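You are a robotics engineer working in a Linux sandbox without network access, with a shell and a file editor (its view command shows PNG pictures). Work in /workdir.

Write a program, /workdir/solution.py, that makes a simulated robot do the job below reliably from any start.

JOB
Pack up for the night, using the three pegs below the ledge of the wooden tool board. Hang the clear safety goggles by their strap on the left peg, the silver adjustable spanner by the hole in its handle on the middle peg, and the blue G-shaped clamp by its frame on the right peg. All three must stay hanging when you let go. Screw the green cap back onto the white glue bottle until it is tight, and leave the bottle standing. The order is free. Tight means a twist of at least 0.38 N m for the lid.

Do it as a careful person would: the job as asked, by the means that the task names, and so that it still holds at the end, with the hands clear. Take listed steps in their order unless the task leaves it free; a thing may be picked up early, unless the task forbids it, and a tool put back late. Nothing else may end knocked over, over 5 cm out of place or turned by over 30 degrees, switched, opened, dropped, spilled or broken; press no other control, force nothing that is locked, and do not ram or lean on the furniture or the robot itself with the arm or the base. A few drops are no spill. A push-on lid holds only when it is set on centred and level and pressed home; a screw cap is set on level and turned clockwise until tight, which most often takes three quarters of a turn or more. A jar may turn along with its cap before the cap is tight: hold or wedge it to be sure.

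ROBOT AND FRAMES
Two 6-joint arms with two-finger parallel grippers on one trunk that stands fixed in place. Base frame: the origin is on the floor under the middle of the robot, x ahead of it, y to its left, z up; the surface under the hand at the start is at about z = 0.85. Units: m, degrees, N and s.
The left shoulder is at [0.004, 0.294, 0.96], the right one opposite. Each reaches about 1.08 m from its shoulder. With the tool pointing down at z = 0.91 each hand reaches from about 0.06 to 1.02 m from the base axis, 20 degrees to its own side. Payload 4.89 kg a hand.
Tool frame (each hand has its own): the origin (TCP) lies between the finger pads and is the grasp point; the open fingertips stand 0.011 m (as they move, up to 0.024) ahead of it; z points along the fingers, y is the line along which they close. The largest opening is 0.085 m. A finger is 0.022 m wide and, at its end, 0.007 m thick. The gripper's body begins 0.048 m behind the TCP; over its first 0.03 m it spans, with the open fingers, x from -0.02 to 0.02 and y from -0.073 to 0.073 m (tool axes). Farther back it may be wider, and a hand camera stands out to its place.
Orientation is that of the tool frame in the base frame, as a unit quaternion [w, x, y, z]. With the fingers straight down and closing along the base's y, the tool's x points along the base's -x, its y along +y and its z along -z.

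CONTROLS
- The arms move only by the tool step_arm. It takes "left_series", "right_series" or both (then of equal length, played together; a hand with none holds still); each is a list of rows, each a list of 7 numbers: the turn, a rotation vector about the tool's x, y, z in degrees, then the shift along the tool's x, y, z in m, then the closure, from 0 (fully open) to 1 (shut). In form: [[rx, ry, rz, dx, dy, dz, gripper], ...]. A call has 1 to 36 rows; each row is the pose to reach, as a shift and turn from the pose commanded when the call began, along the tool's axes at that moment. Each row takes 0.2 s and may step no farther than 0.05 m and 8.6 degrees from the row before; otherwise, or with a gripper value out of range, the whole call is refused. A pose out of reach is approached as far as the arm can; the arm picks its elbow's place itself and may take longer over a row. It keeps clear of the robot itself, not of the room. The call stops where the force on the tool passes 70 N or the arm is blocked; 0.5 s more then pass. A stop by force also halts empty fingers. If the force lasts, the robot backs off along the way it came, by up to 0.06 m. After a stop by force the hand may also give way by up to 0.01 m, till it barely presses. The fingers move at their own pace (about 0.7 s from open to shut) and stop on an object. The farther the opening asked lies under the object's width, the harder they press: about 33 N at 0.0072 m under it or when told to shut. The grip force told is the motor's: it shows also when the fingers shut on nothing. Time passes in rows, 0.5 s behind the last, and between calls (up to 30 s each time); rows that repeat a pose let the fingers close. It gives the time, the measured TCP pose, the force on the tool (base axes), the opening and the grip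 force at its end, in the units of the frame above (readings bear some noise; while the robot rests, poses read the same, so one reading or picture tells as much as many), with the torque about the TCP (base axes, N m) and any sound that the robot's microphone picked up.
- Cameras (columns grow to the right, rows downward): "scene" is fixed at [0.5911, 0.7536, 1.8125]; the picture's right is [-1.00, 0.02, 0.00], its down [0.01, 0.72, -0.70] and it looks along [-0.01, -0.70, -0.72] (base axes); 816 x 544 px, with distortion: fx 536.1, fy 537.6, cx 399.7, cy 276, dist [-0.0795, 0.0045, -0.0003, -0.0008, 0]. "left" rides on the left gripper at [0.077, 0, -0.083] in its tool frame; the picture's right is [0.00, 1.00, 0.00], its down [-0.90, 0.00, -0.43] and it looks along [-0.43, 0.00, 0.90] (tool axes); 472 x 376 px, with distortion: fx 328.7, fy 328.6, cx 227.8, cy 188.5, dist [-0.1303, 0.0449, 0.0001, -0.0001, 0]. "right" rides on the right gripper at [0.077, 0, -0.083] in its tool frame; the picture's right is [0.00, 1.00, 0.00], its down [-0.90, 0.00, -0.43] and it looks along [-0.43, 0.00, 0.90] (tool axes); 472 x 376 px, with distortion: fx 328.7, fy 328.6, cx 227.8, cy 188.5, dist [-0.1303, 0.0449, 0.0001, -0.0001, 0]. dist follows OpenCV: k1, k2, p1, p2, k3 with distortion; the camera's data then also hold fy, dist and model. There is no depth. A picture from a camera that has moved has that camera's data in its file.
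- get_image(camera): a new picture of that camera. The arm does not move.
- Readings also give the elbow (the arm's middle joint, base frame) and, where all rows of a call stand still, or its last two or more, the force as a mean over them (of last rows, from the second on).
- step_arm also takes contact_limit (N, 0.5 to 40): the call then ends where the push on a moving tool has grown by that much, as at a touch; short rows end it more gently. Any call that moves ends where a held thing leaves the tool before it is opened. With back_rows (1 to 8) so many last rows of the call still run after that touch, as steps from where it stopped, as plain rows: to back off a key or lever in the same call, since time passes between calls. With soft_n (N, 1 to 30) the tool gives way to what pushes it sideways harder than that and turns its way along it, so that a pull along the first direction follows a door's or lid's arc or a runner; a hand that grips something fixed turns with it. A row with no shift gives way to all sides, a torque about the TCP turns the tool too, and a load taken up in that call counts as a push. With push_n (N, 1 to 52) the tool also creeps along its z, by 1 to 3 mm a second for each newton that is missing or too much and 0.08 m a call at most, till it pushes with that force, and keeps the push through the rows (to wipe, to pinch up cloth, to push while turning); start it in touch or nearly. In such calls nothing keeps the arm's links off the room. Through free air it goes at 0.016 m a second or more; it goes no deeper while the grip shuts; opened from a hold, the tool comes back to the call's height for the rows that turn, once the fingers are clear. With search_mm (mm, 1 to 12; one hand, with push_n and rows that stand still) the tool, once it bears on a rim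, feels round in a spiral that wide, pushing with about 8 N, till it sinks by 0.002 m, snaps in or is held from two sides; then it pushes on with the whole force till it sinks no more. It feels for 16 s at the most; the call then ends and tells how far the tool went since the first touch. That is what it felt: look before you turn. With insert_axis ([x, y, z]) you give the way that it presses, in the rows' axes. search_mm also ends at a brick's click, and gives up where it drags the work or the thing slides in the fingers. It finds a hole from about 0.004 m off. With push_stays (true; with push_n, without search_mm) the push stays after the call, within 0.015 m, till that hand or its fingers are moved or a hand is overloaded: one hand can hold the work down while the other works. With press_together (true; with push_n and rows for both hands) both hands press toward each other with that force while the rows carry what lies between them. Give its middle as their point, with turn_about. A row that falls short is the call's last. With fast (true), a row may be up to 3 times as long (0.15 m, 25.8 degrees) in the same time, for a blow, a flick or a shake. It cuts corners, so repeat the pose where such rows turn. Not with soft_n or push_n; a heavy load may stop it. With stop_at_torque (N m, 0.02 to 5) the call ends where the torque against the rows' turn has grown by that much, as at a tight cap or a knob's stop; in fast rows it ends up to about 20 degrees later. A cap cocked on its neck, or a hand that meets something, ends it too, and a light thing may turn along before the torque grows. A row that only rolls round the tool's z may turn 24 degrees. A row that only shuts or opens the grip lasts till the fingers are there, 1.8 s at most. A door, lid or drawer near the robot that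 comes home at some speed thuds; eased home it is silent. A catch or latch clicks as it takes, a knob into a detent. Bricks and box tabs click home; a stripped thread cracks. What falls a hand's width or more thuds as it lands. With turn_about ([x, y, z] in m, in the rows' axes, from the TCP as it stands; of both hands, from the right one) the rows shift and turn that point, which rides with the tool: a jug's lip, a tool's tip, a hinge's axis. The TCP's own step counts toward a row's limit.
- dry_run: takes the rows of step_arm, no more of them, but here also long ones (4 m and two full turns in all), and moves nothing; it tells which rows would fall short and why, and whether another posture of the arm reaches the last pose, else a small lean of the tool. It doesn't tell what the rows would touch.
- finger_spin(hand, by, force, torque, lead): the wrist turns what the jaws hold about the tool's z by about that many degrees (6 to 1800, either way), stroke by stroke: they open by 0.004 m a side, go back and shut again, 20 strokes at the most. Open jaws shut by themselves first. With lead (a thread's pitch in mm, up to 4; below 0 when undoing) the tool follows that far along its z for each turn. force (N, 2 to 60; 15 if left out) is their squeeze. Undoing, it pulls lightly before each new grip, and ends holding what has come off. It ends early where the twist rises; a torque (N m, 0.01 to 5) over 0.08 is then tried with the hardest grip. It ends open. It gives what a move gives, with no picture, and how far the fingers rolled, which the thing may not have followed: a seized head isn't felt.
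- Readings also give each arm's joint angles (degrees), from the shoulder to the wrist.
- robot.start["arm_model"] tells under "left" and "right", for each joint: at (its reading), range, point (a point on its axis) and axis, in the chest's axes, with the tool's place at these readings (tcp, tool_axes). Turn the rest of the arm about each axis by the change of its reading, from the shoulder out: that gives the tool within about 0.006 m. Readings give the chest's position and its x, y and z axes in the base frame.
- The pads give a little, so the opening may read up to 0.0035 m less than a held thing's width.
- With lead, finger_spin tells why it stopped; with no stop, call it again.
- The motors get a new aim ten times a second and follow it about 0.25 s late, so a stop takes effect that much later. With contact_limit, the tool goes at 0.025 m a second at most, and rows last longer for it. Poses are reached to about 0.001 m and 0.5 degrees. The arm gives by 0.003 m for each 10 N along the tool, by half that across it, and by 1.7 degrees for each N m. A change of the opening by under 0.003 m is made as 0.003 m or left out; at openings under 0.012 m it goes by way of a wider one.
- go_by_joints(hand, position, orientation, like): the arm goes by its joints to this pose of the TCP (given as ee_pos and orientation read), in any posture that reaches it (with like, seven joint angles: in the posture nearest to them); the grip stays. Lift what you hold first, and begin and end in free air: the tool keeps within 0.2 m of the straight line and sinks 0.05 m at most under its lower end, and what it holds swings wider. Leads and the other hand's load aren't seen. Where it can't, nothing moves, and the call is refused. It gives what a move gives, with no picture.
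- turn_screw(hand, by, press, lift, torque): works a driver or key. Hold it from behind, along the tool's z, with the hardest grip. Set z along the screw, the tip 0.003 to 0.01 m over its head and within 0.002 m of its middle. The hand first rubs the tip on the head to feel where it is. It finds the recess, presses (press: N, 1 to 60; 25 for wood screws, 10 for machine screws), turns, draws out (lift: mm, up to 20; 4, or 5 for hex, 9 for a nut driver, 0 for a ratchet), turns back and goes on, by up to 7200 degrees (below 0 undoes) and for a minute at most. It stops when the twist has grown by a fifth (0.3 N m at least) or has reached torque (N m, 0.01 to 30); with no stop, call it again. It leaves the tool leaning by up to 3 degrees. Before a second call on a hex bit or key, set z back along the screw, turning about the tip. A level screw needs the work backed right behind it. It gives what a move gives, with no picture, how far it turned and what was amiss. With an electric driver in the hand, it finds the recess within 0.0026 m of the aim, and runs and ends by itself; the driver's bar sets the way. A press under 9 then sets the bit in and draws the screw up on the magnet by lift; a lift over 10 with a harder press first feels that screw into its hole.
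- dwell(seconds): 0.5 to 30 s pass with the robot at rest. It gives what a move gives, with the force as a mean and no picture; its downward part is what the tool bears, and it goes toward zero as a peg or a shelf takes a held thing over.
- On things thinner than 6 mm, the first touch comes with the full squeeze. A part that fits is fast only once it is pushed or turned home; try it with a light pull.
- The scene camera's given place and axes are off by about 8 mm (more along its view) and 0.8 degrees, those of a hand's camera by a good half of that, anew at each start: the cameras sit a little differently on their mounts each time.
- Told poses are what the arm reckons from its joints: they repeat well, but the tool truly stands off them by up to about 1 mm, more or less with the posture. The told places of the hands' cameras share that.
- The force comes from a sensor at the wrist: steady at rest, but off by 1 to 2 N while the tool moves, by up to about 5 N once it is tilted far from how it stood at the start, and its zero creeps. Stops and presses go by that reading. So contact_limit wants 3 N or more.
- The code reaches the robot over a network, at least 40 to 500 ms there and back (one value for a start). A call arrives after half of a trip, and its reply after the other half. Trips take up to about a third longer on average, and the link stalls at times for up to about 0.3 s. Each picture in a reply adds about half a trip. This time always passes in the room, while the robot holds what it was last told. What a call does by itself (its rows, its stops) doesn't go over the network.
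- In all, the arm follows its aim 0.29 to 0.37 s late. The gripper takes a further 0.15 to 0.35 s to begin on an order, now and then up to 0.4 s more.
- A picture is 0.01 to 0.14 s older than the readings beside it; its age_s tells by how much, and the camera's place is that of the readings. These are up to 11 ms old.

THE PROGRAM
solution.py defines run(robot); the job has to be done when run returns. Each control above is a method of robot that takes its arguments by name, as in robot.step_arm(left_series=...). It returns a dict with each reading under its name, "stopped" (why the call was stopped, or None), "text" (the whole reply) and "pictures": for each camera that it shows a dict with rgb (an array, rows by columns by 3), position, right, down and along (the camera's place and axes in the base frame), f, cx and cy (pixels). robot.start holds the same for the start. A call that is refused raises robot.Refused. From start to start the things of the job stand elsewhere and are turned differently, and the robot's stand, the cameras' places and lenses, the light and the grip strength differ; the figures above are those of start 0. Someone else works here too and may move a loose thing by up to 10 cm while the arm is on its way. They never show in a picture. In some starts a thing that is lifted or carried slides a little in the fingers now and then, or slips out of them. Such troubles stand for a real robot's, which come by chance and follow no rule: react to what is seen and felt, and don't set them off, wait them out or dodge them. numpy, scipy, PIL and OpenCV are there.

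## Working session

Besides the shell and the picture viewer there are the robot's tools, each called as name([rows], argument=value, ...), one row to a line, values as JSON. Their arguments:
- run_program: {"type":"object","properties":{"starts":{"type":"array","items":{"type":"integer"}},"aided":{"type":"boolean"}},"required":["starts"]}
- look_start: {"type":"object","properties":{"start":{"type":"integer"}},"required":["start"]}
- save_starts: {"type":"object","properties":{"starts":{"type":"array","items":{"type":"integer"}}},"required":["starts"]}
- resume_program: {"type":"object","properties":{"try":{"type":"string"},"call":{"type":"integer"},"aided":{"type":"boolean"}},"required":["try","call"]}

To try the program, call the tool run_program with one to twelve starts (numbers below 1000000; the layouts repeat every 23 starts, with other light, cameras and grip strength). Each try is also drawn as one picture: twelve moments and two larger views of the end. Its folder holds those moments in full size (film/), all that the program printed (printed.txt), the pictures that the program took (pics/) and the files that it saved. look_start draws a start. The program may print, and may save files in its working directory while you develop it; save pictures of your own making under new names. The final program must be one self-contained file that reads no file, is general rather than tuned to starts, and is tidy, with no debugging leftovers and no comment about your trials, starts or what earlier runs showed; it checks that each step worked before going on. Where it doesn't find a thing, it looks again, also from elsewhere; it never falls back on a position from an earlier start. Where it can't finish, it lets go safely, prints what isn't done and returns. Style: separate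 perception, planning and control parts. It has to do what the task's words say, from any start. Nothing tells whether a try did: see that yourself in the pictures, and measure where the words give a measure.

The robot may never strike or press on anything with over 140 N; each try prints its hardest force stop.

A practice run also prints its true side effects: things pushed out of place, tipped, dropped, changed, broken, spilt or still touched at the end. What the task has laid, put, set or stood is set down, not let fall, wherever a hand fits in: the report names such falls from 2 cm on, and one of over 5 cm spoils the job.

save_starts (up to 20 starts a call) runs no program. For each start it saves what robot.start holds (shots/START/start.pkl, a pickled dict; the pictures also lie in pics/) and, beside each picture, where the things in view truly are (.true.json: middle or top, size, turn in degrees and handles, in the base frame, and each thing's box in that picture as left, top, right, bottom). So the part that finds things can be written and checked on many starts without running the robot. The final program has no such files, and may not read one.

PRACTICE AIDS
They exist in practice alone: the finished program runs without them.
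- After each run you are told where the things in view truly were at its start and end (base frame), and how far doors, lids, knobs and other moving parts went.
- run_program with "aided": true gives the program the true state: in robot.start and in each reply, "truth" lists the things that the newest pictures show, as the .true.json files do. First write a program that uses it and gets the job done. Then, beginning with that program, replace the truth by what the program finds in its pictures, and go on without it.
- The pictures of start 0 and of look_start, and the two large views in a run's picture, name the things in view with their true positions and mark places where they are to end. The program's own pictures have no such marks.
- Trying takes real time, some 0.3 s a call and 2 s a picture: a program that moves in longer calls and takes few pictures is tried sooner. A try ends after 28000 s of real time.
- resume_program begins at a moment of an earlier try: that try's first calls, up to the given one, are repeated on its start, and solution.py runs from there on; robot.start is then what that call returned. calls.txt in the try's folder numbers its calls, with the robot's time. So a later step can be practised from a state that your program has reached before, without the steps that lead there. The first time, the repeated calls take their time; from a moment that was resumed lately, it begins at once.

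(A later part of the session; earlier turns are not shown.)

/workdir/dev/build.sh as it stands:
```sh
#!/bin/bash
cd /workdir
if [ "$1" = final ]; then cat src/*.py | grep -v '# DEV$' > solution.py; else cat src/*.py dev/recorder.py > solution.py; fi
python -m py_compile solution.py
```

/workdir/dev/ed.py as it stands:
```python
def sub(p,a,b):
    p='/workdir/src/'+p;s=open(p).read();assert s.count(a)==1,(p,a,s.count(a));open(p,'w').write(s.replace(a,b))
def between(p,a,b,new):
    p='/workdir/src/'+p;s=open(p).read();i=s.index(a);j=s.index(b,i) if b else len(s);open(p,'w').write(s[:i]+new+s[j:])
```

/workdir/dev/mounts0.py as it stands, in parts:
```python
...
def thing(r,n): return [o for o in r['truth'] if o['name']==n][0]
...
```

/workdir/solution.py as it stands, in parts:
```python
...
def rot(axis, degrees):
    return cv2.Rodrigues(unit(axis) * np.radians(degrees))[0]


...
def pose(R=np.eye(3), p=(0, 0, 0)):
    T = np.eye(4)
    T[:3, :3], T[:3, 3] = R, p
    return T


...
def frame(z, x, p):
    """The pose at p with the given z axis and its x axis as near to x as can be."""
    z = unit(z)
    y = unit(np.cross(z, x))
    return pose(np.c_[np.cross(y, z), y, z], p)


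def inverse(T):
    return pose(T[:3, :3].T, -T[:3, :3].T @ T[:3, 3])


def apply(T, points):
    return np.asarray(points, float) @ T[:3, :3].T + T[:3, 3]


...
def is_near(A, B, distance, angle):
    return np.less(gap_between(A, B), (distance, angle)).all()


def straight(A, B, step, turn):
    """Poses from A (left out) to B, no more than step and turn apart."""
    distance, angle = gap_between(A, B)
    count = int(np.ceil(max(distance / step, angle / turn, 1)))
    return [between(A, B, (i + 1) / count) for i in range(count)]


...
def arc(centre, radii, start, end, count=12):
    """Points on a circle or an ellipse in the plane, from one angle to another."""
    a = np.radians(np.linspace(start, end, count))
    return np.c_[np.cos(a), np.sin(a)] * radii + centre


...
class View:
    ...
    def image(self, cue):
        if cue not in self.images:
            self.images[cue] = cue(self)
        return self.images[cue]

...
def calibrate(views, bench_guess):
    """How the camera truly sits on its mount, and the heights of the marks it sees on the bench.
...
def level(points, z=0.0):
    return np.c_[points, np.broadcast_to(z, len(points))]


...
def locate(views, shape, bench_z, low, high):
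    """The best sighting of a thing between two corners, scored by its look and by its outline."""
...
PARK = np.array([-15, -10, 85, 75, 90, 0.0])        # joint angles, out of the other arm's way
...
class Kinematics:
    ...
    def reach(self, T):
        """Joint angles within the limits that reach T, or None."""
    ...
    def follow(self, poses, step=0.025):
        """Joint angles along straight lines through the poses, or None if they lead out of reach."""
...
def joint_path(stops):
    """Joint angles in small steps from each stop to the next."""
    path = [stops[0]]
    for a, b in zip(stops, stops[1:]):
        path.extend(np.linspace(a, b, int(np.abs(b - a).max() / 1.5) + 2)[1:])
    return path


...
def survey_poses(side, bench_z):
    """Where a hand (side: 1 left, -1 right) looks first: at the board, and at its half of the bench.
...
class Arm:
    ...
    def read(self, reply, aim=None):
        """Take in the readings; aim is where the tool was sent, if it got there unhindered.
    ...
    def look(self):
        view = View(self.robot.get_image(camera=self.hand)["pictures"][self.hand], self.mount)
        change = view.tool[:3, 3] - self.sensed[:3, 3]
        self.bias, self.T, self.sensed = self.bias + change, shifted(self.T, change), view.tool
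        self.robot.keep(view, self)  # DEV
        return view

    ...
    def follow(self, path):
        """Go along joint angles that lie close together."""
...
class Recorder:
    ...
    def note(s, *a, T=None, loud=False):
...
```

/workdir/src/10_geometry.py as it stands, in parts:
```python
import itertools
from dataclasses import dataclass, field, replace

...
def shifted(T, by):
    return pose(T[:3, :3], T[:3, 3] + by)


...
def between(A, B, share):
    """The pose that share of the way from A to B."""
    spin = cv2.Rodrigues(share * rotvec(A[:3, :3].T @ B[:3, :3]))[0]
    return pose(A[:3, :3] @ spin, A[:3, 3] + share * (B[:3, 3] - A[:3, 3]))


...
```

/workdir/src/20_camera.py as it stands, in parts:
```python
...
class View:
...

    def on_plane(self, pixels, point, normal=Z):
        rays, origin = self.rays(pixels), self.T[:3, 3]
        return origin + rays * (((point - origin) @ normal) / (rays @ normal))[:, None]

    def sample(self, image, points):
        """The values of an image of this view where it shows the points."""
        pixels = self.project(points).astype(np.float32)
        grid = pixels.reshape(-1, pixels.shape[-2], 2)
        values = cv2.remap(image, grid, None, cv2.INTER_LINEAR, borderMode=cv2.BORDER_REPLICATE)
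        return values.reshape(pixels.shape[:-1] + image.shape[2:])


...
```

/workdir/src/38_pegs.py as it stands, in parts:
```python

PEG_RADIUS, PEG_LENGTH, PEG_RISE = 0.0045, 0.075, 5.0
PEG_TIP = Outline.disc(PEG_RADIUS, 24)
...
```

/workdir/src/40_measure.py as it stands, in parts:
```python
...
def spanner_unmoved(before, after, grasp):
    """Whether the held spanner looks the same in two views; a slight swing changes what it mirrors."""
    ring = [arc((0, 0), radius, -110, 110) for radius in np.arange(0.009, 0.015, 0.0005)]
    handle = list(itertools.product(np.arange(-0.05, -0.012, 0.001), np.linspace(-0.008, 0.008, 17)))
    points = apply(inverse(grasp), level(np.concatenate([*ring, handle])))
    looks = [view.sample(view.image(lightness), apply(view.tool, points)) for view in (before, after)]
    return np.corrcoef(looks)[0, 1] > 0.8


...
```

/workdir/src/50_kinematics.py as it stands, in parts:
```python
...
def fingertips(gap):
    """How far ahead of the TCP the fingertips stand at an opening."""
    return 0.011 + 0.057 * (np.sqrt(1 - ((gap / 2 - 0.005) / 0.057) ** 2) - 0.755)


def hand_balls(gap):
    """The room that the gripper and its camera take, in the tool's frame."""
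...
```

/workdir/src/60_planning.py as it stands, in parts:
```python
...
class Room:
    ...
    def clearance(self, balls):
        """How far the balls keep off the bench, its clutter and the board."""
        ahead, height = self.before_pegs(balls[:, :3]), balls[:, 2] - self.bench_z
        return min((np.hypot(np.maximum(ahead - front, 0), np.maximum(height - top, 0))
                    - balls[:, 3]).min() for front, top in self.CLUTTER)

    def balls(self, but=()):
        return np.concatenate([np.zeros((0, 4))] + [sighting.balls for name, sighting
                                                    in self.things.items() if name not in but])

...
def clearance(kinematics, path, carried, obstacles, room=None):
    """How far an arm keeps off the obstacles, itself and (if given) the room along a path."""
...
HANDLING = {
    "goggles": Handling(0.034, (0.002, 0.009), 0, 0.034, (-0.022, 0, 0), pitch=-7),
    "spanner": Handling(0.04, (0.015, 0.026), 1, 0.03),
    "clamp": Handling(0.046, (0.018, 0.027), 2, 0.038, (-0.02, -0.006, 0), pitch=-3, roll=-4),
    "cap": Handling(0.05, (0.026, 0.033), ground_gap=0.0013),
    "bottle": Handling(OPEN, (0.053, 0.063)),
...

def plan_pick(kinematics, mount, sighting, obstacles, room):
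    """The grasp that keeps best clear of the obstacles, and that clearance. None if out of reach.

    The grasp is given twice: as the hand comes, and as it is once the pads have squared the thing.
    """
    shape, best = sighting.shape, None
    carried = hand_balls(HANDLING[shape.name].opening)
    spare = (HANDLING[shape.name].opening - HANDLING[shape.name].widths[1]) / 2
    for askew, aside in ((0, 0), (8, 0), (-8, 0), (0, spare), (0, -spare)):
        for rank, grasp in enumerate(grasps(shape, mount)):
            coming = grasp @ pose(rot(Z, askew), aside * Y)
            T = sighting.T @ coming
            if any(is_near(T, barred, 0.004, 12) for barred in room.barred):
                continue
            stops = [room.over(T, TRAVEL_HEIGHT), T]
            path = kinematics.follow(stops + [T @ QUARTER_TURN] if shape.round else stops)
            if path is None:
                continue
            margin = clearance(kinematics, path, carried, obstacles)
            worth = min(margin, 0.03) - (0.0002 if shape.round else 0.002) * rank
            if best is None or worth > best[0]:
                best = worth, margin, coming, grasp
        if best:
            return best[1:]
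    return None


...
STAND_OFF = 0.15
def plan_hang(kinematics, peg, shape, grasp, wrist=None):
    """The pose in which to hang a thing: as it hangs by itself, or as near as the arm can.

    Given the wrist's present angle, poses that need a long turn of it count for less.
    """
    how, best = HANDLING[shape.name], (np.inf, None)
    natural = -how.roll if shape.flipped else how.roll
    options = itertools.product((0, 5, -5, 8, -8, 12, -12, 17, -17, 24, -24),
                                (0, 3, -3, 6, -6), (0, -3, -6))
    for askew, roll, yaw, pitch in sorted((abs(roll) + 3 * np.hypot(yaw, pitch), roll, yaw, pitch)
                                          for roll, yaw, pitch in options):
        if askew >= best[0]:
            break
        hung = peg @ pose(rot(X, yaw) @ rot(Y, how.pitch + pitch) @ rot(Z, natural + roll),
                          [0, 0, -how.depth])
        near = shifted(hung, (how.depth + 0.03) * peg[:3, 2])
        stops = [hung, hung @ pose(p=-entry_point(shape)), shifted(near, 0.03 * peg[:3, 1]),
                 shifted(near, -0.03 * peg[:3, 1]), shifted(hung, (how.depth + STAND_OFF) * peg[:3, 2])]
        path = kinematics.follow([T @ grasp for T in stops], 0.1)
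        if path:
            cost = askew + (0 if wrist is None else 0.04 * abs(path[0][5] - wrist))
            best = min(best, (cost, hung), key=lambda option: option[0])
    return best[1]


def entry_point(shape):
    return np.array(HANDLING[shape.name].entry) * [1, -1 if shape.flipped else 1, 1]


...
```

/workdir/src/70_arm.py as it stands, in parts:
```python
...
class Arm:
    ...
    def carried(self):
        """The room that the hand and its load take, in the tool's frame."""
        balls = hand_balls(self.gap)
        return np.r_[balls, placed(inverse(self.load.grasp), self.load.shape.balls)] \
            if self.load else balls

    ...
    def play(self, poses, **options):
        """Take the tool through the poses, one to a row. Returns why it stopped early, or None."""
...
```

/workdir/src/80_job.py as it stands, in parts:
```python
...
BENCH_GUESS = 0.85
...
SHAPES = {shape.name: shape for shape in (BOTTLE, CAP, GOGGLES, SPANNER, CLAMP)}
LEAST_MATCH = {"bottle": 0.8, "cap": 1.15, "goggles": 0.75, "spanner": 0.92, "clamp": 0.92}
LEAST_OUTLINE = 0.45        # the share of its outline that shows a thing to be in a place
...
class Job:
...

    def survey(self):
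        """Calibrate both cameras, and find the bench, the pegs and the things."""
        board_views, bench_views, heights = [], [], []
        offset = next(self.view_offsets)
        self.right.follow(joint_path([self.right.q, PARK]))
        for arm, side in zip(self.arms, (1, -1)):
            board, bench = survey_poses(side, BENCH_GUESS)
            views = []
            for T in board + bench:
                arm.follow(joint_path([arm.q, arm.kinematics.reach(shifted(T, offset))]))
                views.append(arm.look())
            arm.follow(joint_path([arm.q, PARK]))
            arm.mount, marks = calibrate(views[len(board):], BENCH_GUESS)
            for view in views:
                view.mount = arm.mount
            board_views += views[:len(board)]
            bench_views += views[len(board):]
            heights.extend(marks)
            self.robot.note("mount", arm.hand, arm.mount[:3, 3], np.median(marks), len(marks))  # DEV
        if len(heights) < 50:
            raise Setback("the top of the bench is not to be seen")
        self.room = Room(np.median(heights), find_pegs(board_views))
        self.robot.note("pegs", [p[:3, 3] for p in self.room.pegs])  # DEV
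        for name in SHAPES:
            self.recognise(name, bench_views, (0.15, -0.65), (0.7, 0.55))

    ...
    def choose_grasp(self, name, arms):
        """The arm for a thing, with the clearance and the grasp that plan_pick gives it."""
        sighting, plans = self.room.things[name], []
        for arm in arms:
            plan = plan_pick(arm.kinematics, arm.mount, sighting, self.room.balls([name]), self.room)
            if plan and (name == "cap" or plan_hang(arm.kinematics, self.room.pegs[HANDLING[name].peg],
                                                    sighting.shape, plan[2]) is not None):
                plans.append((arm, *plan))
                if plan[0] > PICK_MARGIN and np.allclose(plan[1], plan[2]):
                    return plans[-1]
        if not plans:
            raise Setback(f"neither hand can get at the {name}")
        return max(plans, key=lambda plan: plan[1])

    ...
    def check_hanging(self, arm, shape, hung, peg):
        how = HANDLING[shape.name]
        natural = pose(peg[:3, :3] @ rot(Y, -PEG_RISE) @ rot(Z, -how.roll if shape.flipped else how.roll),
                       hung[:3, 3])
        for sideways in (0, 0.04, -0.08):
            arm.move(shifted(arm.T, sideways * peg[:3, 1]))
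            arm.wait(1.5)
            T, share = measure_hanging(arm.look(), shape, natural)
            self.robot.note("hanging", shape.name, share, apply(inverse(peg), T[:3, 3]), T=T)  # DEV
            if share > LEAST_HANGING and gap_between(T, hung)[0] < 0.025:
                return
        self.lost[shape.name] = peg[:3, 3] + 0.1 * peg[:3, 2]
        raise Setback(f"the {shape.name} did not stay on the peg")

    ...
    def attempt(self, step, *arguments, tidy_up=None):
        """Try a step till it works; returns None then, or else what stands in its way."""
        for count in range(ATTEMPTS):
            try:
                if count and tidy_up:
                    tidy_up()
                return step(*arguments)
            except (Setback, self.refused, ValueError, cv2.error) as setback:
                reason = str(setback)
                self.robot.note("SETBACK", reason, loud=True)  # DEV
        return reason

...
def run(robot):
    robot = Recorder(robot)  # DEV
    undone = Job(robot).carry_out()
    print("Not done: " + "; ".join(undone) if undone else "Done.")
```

```bash
cd /workdir; for d in runs/030*; do echo == $d; grep -E 'truth safety|found goggles|SETBACK|touch|took|still goggles' $d/log.txt | sed -E 's/safety goggles|goggles//; s/ +/ /g' | awk '!(/truth/ && 0)' | cut -c1-75 | tail -n +7 | grep -v 'still.* 1.0000' | head -19; done
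```

```text
== runs/030_start221
c52 t136 v21 took 0.0044 32.3000
c53 t138 v21 truth [349. 247. 916. 38. 1.]
c54 t139 v21 truth [349. 247. 987. 38. 1.]
c55 t141 v21 truth [306. 253. 888. 48. 1.]
c57 t144 v21 SETBACK the slipped out of the fingers
c66 t158 v24 found 1.0505 False @[0.2535 0.306 0.86 ] 131.7
c71 t168 v26 still 0.9783 0.0019 @[0.2488 0.2956 0.86 ] 142.8
c73 t171 v27 still 0.9600 0.0023 @[0.2495 0.2974 0.86 ] 138.8
c75 t177 v27 touch False [-0. 0. -0.0059]
c75 t177 v27 SETBACK the fingers did not come down on the bench round the 
c81 t190 v28 still 0.9804 0.0029 @[0.2541 0.3046 0.86 ] 132.7
c87 t201 v30 touch True [-0.0003 -0.0003 -0.0011]
c89 t205 v30 truth [303. 254. 887. 46. 1.]
c89 t205 v30 took 0.0048 33.6000
c90 t206 v30 truth [303. 254. 917. 46. 1.]
c91 t209 v30 truth [ 302. 254. 1088. 46. 0.]
c92 t210 v30 truth [496. 198. 889. 69. 170.]
c93 t212 v30 truth [518. 199. 878. 76. 167.]
c94 t214 v30 SETBACK the slipped out of the fingers
== runs/030_start222
c52 t130 v21 took 0.0053 29.3000
c53 t132 v21 truth [323. 247. 917. -70. 1.]
c54 t134 v21 truth [ 323. 248. 1036. -70. 1.]
c55 t135 v21 truth [184. 192. 929. -95. 102.]
c56 t137 v21 truth [117. 198. 876. 180. 90.]
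c57 t138 v21 SETBACK the slipped out of the fingers
c66 t149 v24 found 0.3876 False @[0.3547 0.027 0.8597] 0.8
c83 t179 v32 found 0.5209 False @[ 0.2817 -0.2786 0.8597] 23.7
c101 t211 v40 found 0.5408 False @[ 0.7453 -0.3661 0.8597] -2.6
c101 t211 v40 SETBACK there is no sign of the 
c110 t233 v43 found 0.3809 False @[0.5632 0.1384 0.8597] -140.6
c127 t262 v51 found 0.4827 False @[ 0.4192 -0.3886 0.8597] -36.4
c145 t296 v59 found 0.5247 False @[ 0.7029 -0.4415 0.8597] 151.4
c145 t296 v59 SETBACK there is no sign of the 
c154 t317 v62 found 0.3546 False @[0.4704 0.1306 0.8597] 107.0
c171 t345 v70 found 0.4900 False @[ 0.418 -0.3896 0.8597] -37.6
c189 t379 v78 found 0.5412 False @[ 0.7429 -0.3619 0.8597] 0.6
c189 t379 v78 SETBACK there is no sign of the 
== runs/030_start223
c47 t110 v20 truth [390. 33. 887. -87. 1.]
c53 t115 v23 found 1.0884 False @[0.4626 0.0317 0.8599] -1.4
c62 t130 v26 touch True [ 0.0003 0.0002 -0.0014]
c64 t133 v26 truth [392. 30. 887. -84. 0.]
c64 t133 v26 took 0.0056 35.1000
c65 t134 v26 truth [392. 30. 917. -84. 1.]
c66 t136 v26 truth [ 391. 31. 1087. -84. 1.]
c67 t138 v26 truth [ 474. 142. 887. -111. 1.]
c69 t141 v26 SETBACK the slipped out of the fingers
c78 t150 v29 found 1.0401 False @[0.5412 0.1145 0.8599] -22.0
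c87 t167 v32 touch True [ 0.0001 -0.0004 -0.0015]
c89 t170 v32 took 0.0052 34.5000
c90 t171 v32 truth [ 474. 140. 917. -110. 1.]
c91 t173 v32 truth [ 474. 140. 1007. -110. 1.]
c92 t174 v32 truth [ 553. 188. 896. -111. 9.]
c94 t177 v32 SETBACK the slipped out of the fingers
c103 t187 v35 found 0.9279 False @[0.6232 0.1638 0.8599] -22.7
c111 t200 v38 touch True [0.004 0.0029 0.0378]
c111 t200 v38 SETBACK the fingers did not come down on the bench round the 
== runs/030_start224
c62 t163 v26 touch True [-0.0001 -0.0003 -0.0009]
c64 t166 v26 took 0.0044 38.8000
c65 t168 v26 truth [423. 263. 917. 46. 1.]
c66 t170 v26 truth [ 423. 263. 1067. 46. 1.]
c67 t172 v26 truth [393. 267. 887. 6. 1.]
c69 t176 v26 SETBACK the slipped out of the fingers
c78 t189 v29 found 1.0492 False @[0.3794 0.3369 0.8599] 99.2
c85 t204 v32 still 0.9583 0.0026 @[0.3792 0.3364 0.8599] 98.0
c87 t210 v32 touch True [ 0. 0.0003 -0.0005]
c89 t213 v32 took 0.0048 39.2000
c90 t215 v32 truth [392. 266. 919. 5. 1.]
c91 t217 v32 truth [ 392. 266. 1069. 5. 1.]
c92 t219 v32 truth [172. 332. 86. -96. 27.]
c93 t221 v32 truth [-448. 479. 37. 44. 1.]
c94 t223 v32 SETBACK the slipped out of the fingers
c103 t236 v35 found 0.6391 False @[0.1833 0.3842 0.8599] -62.6
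c120 t271 v43 found 0.6369 False @[0.2914 0.1019 0.8599] -7.5
c134 t306 v49 found 0.5138 False @[ 0.8229 -0.3924 0.8599] -26.3
c134 t306 v49 SETBACK there is no sign of the 
== runs/030_start226
c52 t114 v21 truth [ 348. 328. 887. -124. 1.]
c52 t114 v21 took 0.0048 38.9000
c53 t115 v21 truth [ 347. 328. 916. -124. 1.]
c54 t117 v21 truth [ 348. 328. 1136. -124. 1.]
c55 t119 v21 truth [ 403. 540. 880. -166. 168.]
c56 t120 v21 truth [ 402. 544. 878. -168. 166.]
c57 t122 v21 SETBACK the slipped out of the fingers
c65 t129 v24 found 0.4300 False @[0.2024 0.354 0.86 ] -82.1
c82 t152 v32 found 0.5470 False @[0.3922 0.6216 0.86 ] 99.3
c96 t180 v38 found 0.5004 False @[ 0.7667 -0.2884 0.86 ] 31.6
c96 t180 v38 SETBACK there is no sign of the 
c105 t198 v41 found 0.6854 False @[0.3955 0.4884 0.86 ] -95.2
c122 t222 v49 found 0.9234 False @[0.3716 0.6249 0.86 ] 115.1
c131 t239 v52 touch True [0.0038 0.0031 0.0333]
c131 t239 v52 SETBACK the fingers did not come down on the bench round the 
c137 t249 v53 still 0.9608 0.0037 @[0.3725 0.6113 0.86 ] 114.6
c139 t252 v54 still 0.9767 0.0026 @[0.3783 0.6122 0.86 ] 111.2
c142 t255 v55 touch True [0.0018 0.0083 0.0234]
c142 t255 v55 SETBACK the fingers did not come down on the bench round the 
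== runs/030_start228
c53 t142 v21 took 0.0052 34.6000
c54 t144 v21 truth [412. 251. 916. -14. 1.]
c55 t145 v21 truth [ 412. 252. 1016. -14. 1.]
c56 t148 v21 truth [417. 264. 887. -28. 1.]
c58 t151 v21 SETBACK the slipped out of the fingers
c67 t168 v24 found 1.1298 False @[0.4529 0.3259 0.8599] 59.9
c76 t188 v27 touch True [ 0.0009 0.0001 -0.0009]
c78 t192 v27 took 0.0044 33.6000
c79 t194 v27 truth [415. 265. 917. -29. 0.]
c80 t196 v27 truth [ 415. 265. 1047. -30. 1.]
c81 t197 v27 truth [491. 291. 887. -18. 1.]
c83 t201 v27 SETBACK the slipped out of the fingers
c92 t215 v30 found 1.0765 False @[0.5154 0.3587 0.8599] 70.2
c100 t233 v33 touch True [ 0.002 -0.003 0.0322]
c100 t233 v33 SETBACK the fingers did not come down on the bench round the 
c112 t257 v36 touch True [-0.0001 0.0003 -0.0009]
c114 t260 v36 truth [488. 290. 887. -21. 0.]
c114 t260 v36 took 0.0056 34.9000
c115 t262 v36 truth [488. 289. 917. -20. 0.]
== runs/030_start229
c52 t116 v21 truth [311. 270. 888. 60. 1.]
c52 t116 v21 took 0.0056 33.3000
c53 t118 v21 truth [311. 269. 917. 60. 1.]
c54 t120 v21 truth [ 311. 270. 1107. 60. 1.]
c55 t121 v21 truth [138. 220. 860. 11. 34.]
c56 t123 v21 truth [140. 223. 858. 12. 34.]
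c57 t124 v21 SETBACK the slipped out of the fingers
c65 t136 v24 found 0.5604 False @[0.0991 0.258 0.8592] 140.6
c82 t158 v32 found 0.6146 False @[ 0.277 -0.2684 0.8592] 25.9
c95 t181 v37 truth [143. 222. 859. 12. 34.]
c100 t186 v40 found 0.5296 False @[ 0.7298 -0.3885 0.8592] 8.6
c100 t186 v40 SETBACK there is no sign of the 
c109 t206 v43 found 0.6936 False @[0.2087 0.2065 0.8592] -10.8
c126 t230 v51 found 0.5781 False @[ 0.4044 -0.3711 0.8592] -8.5
c144 t260 v59 found 0.6350 False @[ 0.9273 -0.6038 0.8592] -41.8
c144 t260 v59 SETBACK there is no sign of the 
c147 t274 v59 truth [146. 221. 859. 13. 34.]
c153 t280 v62 found 0.7361 False @[0.102 0.2655 0.8592] 136.7
c170 t304 v70 found 0.5791 False @[ 0.4046 -0.3752 0.8592] -10.7
== runs/030_start231
c52 t125 v21 took 0.0053 35.9000
c53 t127 v21 truth [353. 277. 917. 47. 1.]
c54 t129 v21 truth [ 353. 277. 1047. 47. 1.]
c55 t130 v21 truth [409. 267. 929. 92. 88.]
c56 t132 v21 truth [413. 241. 928. 93. 89.]
c57 t133 v21 SETBACK the slipped out of the fingers
c66 t144 v24 found 0.4958 False @[0.1662 0.2808 0.8603] -176.6
c83 t172 v32 found 0.5108 False @[ 0.4477 -0.3494 0.8603] 22.2
c97 t200 v38 found 0.5397 False @[ 0.9856 -0.4541 0.8603] 6.5
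c97 t200 v38 SETBACK there is no sign of the 
c106 t221 v41 found 0.6316 False @[0.2154 0.1314 0.8603] 20.4
c123 t247 v49 found 0.4870 False @[0.4849 0.2165 0.8603] -3.1
c141 t281 v57 found 0.5660 False @[ 0.8639 -0.2995 0.8603] -140.8
c141 t281 v57 SETBACK there is no sign of the 
c150 t302 v60 found 0.7311 False @[0.2259 0.1064 0.8603] -14.3
c167 t329 v68 found 0.5031 False @[ 0.4511 -0.3499 0.8603] 20.5
c185 t362 v76 found 0.5190 False @[ 0.7935 -0.322 0.8603] -3.5
c185 t362 v76 SETBACK there is no sign of the 
```

```bash
cd /workdir && sed -n '/c100 /,$p' runs/030_start228/log.txt | cut -c1-150 | tail -32; grep -l -r 'side effects' runs/026_start206 | head; cat runs/026_start206/printed.txt | head -5
```

```text
c100 t233 v33 touch goggles True [ 0.002  -0.003   0.0322]
c100 t233 v33 SETBACK the fingers did not come down on the bench round the goggles
c103 t239 v33 plan goggles left 0.2318 True
c106 t244 v34 still goggles 1.0000 0.0008 @[0.5141 0.3591 0.8599] 71.5
c108 t248 v35 still goggles 1.0000 0.0010 @[0.5172 0.3578 0.8599] 69.1
c110 t251 v36 still goggles 1.0000 0.0024 @[0.513  0.3586 0.8599] 71.0
c112 t257 v36 touch goggles True [-0.0001  0.0003 -0.0009]
c114 t260 v36    truth safety goggles [488. 290. 887. -21.   0.]
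c114 t260 v36 took goggles 0.0056 34.9000
c115 t262 v36    truth safety goggles [488. 289. 917. -20.   0.]
c116 t266 v36    truth safety goggles [ 488.  290. 1203.  -20.    0.]
c116 t266 v36 hang goggles left [-0. -7. -0.] [ -2.5325  49.5037  61.5048 203.013   87.3119 139.4207]
c117 t273 v36    truth safety goggles [ 729.  454. 1199.  132.   46.]
c118 t279 v36    truth safety goggles [ 796.  272. 1164.  -98.  102.]
c120 t280 v37 inhand goggles 1.0000 [ 0.0047 -0.0001  0.002 ] [ 0.0598 -4.3628 -0.2383] 0.0052 @[0.8179 0.2722 1.2369] -176.8
c120 t280 v37 hang goggles left [-0. -7. -0.] [ -1.2656  48.4167  60.8194 197.961   91.4582 139.6159]
c121 t282 v37    truth safety goggles [ 797.  268. 1169.  -95.   98.]
c123 t283 v38 inhand goggles 0.9444 [0.0007 0.0005 0.0004] [ 0.0552 -1.9742 -0.0698] 0.0052 @[0.822  0.2699 1.24  ] -176.1
c124 t286 v38    truth safety goggles [ 917.  246. 1182.  -94.   96.]
c125 t286 v39 inhand goggles 1.0000 [0.0004 0.0001 0.0006] [ 0.0099 -1.0161  0.0393] 0.0052 @[0.9411 0.2494 1.2517] 179.6
c126 t289 v39    truth safety goggles [ 927.  246. 1181.  -93.   96.]
c127 t295 v39    truth safety goggles [ 981.  246. 1177.  -94.   96.]
c128 t297 v39    truth safety goggles [ 981.  246. 1164.  -94.   96.]
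c129 t301 v39    truth safety goggles [ 982.  245. 1153.  -94.   96.]
c129 t301 v39 lowered goggles [-0.0024 -0.0001 -0.0334]
c130 t303 v39    truth safety goggles [ 986.  249. 1152.  -93.   99.]
c136 t313 v40 hanging goggles 1.0000 [ 0.0022 -0.0025 -0.0174] @[0.9906 0.2467 1.2281] -177.9
['spanner'] [('drop', 'spanner', 0.2), ('drop', 'spanner', 0.3)]
c59 t144 v22 SETBACK the spanner slipped out of the fingers
c86 t189 v29 SETBACK the spanner slipped out of the fingers
Done.
```

```bash
cd /workdir && cat > /tmp/e.py <<'E'
exec(open('/workdir/dev/ed.py').read())
sub('10_geometry.py','import itertools\n','''"""Pack up for the night: hang the goggles, the spanner and the clamp, and close the glue bottle.

The hand cameras are calibrated on the bench's own grain, and the pegs and the things are found in
their pictures. Each thing is measured again just before it is gripped, and in the fingers before
it goes onto its peg. One hand holds the bottle while the other screws the cap on, till the wrist
feels the twist. A step that does not work out raises a Setback, and is tried again.

The file runs from geometry through perception and planning to control; run() is at its end.
"""

import itertools
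''')
between('80_job.py','    def survey(self):','            self.robot.note("mount"','''    def views_from(self, arm, poses, offset):
        """A view from each of the poses that the arm reaches; they lie high above everything."""
        views = []
        for T in poses:
            goal = arm.kinematics.reach(shifted(T, offset))
            if goal is not None:
                arm.follow(joint_path([arm.q, goal]))
                views.append(arm.look())
        return views

    def survey(self):
        """Calibrate both cameras, and find the bench, the pegs and the things."""
        board_views, bench_views, heights = [], [], []
        offset = next(self.view_offsets)
        self.right.follow(joint_path([self.right.q, PARK]))
        for arm, side in zip(self.arms, (1, -1)):
            board, bench = (self.views_from(arm, poses, offset)
                            for poses in survey_poses(side, BENCH_GUESS))
            arm.follow(joint_path([arm.q, PARK]))
            arm.mount, marks = calibrate(bench, BENCH_GUESS)
            for view in board + bench:
                view.mount = arm.mount
            board_views += board
            bench_views += bench
            heights.extend(marks)
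''')
sub('80_job.py','''            except (Setback, self.refused, ValueError, cv2.error) as setback:
                reason = str(setback)
                self.robot.note("SETBACK", reason, loud=True)  # DEV
''','''            except (Setback, self.refused, ValueError, LookupError, cv2.error) as setback:
                reason = str(setback)
                print(f"Setback: {reason}.")
                self.robot.note("SETBACK", reason)  # DEV
''')
sub('80_job.py','''LEAST_MATCH = {''','''# The score of locate() from which a sighting counts as the thing.
LEAST_MATCH = {''')
E
python3 /tmp/e.py; dev/build.sh final; python3 -m pyflakes solution.py 2>&1 | head; awk 'length>100{c++} length>104{print FILENAME": "FNR": "length} END{print c" over 100"}' solution.py; python3 - <<'E'
import ast,re
s=open('/workdir/solution.py').read();t=ast.parse(s)
names=set()
for n in ast.walk(t):
    if isinstance(n,(ast.FunctionDef,ast.ClassDef)): names.add(n.name)
    if isinstance(n,ast.Name) and isinstance(n.ctx,ast.Store): names.add(n.id)
    if isinstance(n,ast.Attribute) and isinstance(n.ctx,ast.Store): names.add(n.attr)
    if isinstance(n,ast.arg): names.add(n.arg)
    if isinstance(n,ast.alias): names.add(n.asname or n.name)
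print([n for n in names if len(re.findall(r'\b'+re.escape(n)+r'\b',s))<2])
for f in ast.walk(t):
    if isinstance(f,ast.FunctionDef):
        loads={n.id for n in ast.walk(f) if isinstance(n,ast.Name) and isinstance(n.ctx,ast.Load)}
        st={n.id for n in ast.walk(f) if isinstance(n,ast.Name) and isinstance(n.ctx,ast.Store)}|{a.arg for a in f.args.args}
        u=st-loads-{'_','self'}
        if u: print(f.name,u)
E
wc -l solution.py
```

```text
python3.13: No module named pyflakes
solution.py: 1156: 105
solution.py: 1609: 106
solution.py: 1662: 106
18 over 100
['on_plane', '__add__', 'PEG_LENGTH']
1855 solution.py
```

```bash
cd /workdir && cat > /tmp/e.py <<'E'
exec(open('/workdir/dev/ed.py').read())
between('20_camera.py','    def on_plane(','    def sample(','')
sub('38_pegs.py','PEG_RADIUS, PEG_LENGTH, PEG_RISE = 0.0045, 0.075, 5.0','PEG_RADIUS, PEG_RISE = 0.0045, 5.0          # the pegs rise by so many degrees towards their tips')
E
python3 /tmp/e.py; awk 'length>100 && !/# DEV$/{print FILENAME":"FNR": "$0}' src/*.py
```

```text
src/30_fit.py:19:     return np.clip((colours[..., 2] - np.maximum(colours[..., 0], colours[..., 1])) + 0.2, 0, 0.5) * 2
src/40_measure.py:50:     """Whether the held spanner looks the same in two views; a slight swing changes what it mirrors."""
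src/40_measure.py:52:     handle = list(itertools.product(np.arange(-0.05, -0.012, 0.001), np.linspace(-0.008, 0.008, 17)))
src/40_measure.py:54:     looks = [view.sample(view.image(lightness), apply(view.tool, points)) for view in (before, after)]
src/50_kinematics.py:97:         """Joint angles along straight lines through the poses, or None if they lead out of reach."""
src/50_kinematics.py:107:         """The room taken by the upper arm, by the forearm and wrist, and by what the tool carries."""
src/60_planning.py:91:     """The pose of the upright tool that shows the point well above the fingers, from that height."""
src/60_planning.py:98:     """Where a hand (side: 1 left, -1 right) looks first: at the board, and at its half of the bench.
src/60_planning.py:145:         return frame(-Z, x_axis, [*point[:2], fingertips(HANDLING[shape.name].opening) - shape.height])
src/60_planning.py:209:                  shifted(near, -0.03 * peg[:3, 1]), shifted(hung, (how.depth + STAND_OFF) * peg[:3, 2])]
src/60_planning.py:236:         # Best is a wrist that keeps high over the bench, on the side away from the other arm's base.
src/70_arm.py:37:         if aim is not None and is_near(self.T, aim, 0.15, 20) and is_near(aim, self.sensed, 0.0015, 0.5):
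src/70_arm.py:104:         self.play([T for A, B in zip(rows, rows[1:] + poses[-1:]) for T in straight(A, B, 0.045, 8)])
src/80_job.py:176:             plan = plan_pick(arm.kinematics, arm.mount, sighting, self.room.balls([name]), self.room)
src/80_job.py:177:             if plan and (name == "cap" or plan_hang(arm.kinematics, self.room.pegs[HANDLING[name].peg],
src/80_job.py:384:         natural = pose(peg[:3, :3] @ rot(Y, -PEG_RISE) @ rot(Z, -how.roll if shape.flipped else how.roll),
src/80_job.py:441:         """The middle of the held bottle's mouth. Seen from opposite sides, the camera's errors cancel."""
src/80_job.py:627:         steps = [(f"hanging the {name}", self.hang, name) for name in ("goggles", "spanner", "clamp")]
```

```bash
cd /workdir && cat > /tmp/e.py <<'E'
exec(open('/workdir/dev/ed.py').read())
sub('30_fit.py','np.clip((colours[..., 2] - np.maximum(colours[..., 0], colours[..., 1])) + 0.2, 0, 0.5) * 2','np.clip(colours[..., 2] - colours[..., :2].max(-1) + 0.2, 0, 0.5) * 2')
between('40_measure.py','    """Whether the held spanner looks','    return np.corrcoef(looks)','''    """Whether the held spanner looks the same in two views: a swing changes what it mirrors."""
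    ring = [arc((0, 0), radius, -110, 110) for radius in np.arange(0.009, 0.015, 0.0005)]
    handle = [(x, y) for x in np.arange(-0.05, -0.012, 0.001) for y in np.linspace(-0.008, 0.008, 17)]
    points = apply(inverse(grasp), level(np.concatenate([*ring, handle])))
    looks = [view.sample(view.image(lightness), apply(view.tool, points))
             for view in (before, after)]
''')
sub('40_measure.py','    handle = [(x, y) for x in np.arange(-0.05, -0.012, 0.001) for y in np.linspace(-0.008, 0.008, 17)]','    handle = 0.001 * np.array(list(itertools.product(range(-50, -12), range(-8, 9))))')
sub('50_kinematics.py','Joint angles along straight lines through the poses, or None if they lead out of reach.','Joint angles along straight lines through the poses; None if they lead out of reach.')
sub('50_kinematics.py','The room taken by the upper arm, by the forearm and wrist, and by what the tool carries.','The room taken by the upper arm, by the forearm and wrist, and by what is carried.')
sub('60_planning.py','The pose of the upright tool that shows the point well above the fingers, from that height.','The upright tool\'s pose that shows the point from that height, well above the fingers.')
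sub('60_planning.py','Where a hand (side: 1 left, -1 right) looks first: at the board, and at its half of the bench.','Where a hand (side: 1 left, -1 right) looks first: at the board, and at its half bench.')
sub('60_planning.py','        return frame(-Z, x_axis, [*point[:2], fingertips(HANDLING[shape.name].opening) - shape.height])','''        height = fingertips(HANDLING[shape.name].opening) - shape.height
        return frame(-Z, x_axis, [*point[:2], height])''')
sub('60_planning.py','''                 shifted(near, -0.03 * peg[:3, 1]), shifted(hung, (how.depth + STAND_OFF) * peg[:3, 2])]''','''                 shifted(near, -0.03 * peg[:3, 1]),
                 shifted(hung, (how.depth + STAND_OFF) * peg[:3, 2])]''')
sub('60_planning.py',"# Best is a wrist that keeps high over the bench, on the side away from the other arm's base.","# Best is a wrist that keeps high over the bench, on the side away from the other arm.")
sub('60_planning.py','''    natural = -how.roll if shape.flipped else how.roll
''','')
sub('60_planning.py','''        hung = peg @ pose(rot(X, yaw) @ rot(Y, how.pitch + pitch) @ rot(Z, natural + roll),
                          [0, 0, -how.depth])''','''        turn = rot(X, yaw) @ rot(Y, how.pitch + pitch) @ rot(Z, natural_roll(shape) + roll)
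        hung = peg @ pose(turn, [0, 0, -how.depth])''')
sub('60_planning.py','''def entry_point(shape):''','''def natural_roll(shape):
    return HANDLING[shape.name].roll * (-1 if shape.flipped else 1)


def entry_point(shape):''')
sub('70_arm.py','''        if aim is not None and is_near(self.T, aim, 0.15, 20) and is_near(aim, self.sensed, 0.0015, 0.5):''','''        short = aim is not None and is_near(self.T, aim, 0.15, 20)
        if short and is_near(aim, self.sensed, 0.0015, 0.5):''')
sub('70_arm.py','''        self.play([T for A, B in zip(rows, rows[1:] + poses[-1:]) for T in straight(A, B, 0.045, 8)])''','''        rows.append(poses[-1])
        self.play([T for A, B in zip(rows, rows[1:]) for T in straight(A, B, 0.045, 8)])''')
sub('80_job.py','''        sighting, plans = self.room.things[name], []
        for arm in arms:
            plan = plan_pick(arm.kinematics, arm.mount, sighting, self.room.balls([name]), self.room)
            if plan and (name == "cap" or plan_hang(arm.kinematics, self.room.pegs[HANDLING[name].peg],
                                                    sighting.shape, plan[2]) is not None):''','''        sighting, peg, plans = self.room.things[name], self.room.pegs[HANDLING[name].peg], []
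        for arm in arms:
            plan = plan_pick(arm.kinematics, arm.mount, sighting, self.room)
            if plan and (name == "cap"
                         or plan_hang(arm.kinematics, peg, sighting.shape, plan[2]) is not None):''')
sub('60_planning.py','def plan_pick(kinematics, mount, sighting, obstacles, room):','def plan_pick(kinematics, mount, sighting, room):')
sub('60_planning.py','"""The grasp that keeps best clear of the obstacles, and that clearance. None if out of reach.','"""The best clearance from the other things, and the grasp that has it. None if out of reach.')
sub('60_planning.py','''    carried = hand_balls(HANDLING[shape.name].opening)
''','''    carried, obstacles = hand_balls(HANDLING[shape.name].opening), room.balls(but=[shape.name])
''')
sub('80_job.py','''        how = HANDLING[shape.name]
        natural = pose(peg[:3, :3] @ rot(Y, -PEG_RISE) @ rot(Z, -how.roll if shape.flipped else how.roll),
                       hung[:3, 3])''','''        """See that a thing that was let go at the pose hung is still there."""
        natural = pose(peg[:3, :3] @ rot(Y, -PEG_RISE) @ rot(Z, natural_roll(shape)), hung[:3, 3])''')
sub('80_job.py',"The middle of the held bottle's mouth. Seen from opposite sides, the camera's errors cancel.","The middle of the held bottle's mouth, seen from opposite sides so that errors cancel.")
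sub('80_job.py','''        steps = [(f"hanging the {name}", self.hang, name) for name in ("goggles", "spanner", "clamp")]''','''        steps = [(f"hanging the {name}", self.hang, name)
                 for name in ("goggles", "spanner", "clamp")]''')
E
python3 /tmp/e.py; dev/build.sh final; awk 'length>100{print FNR": "$0}' solution.py; dev/build.sh
```

```text
(no output)
```

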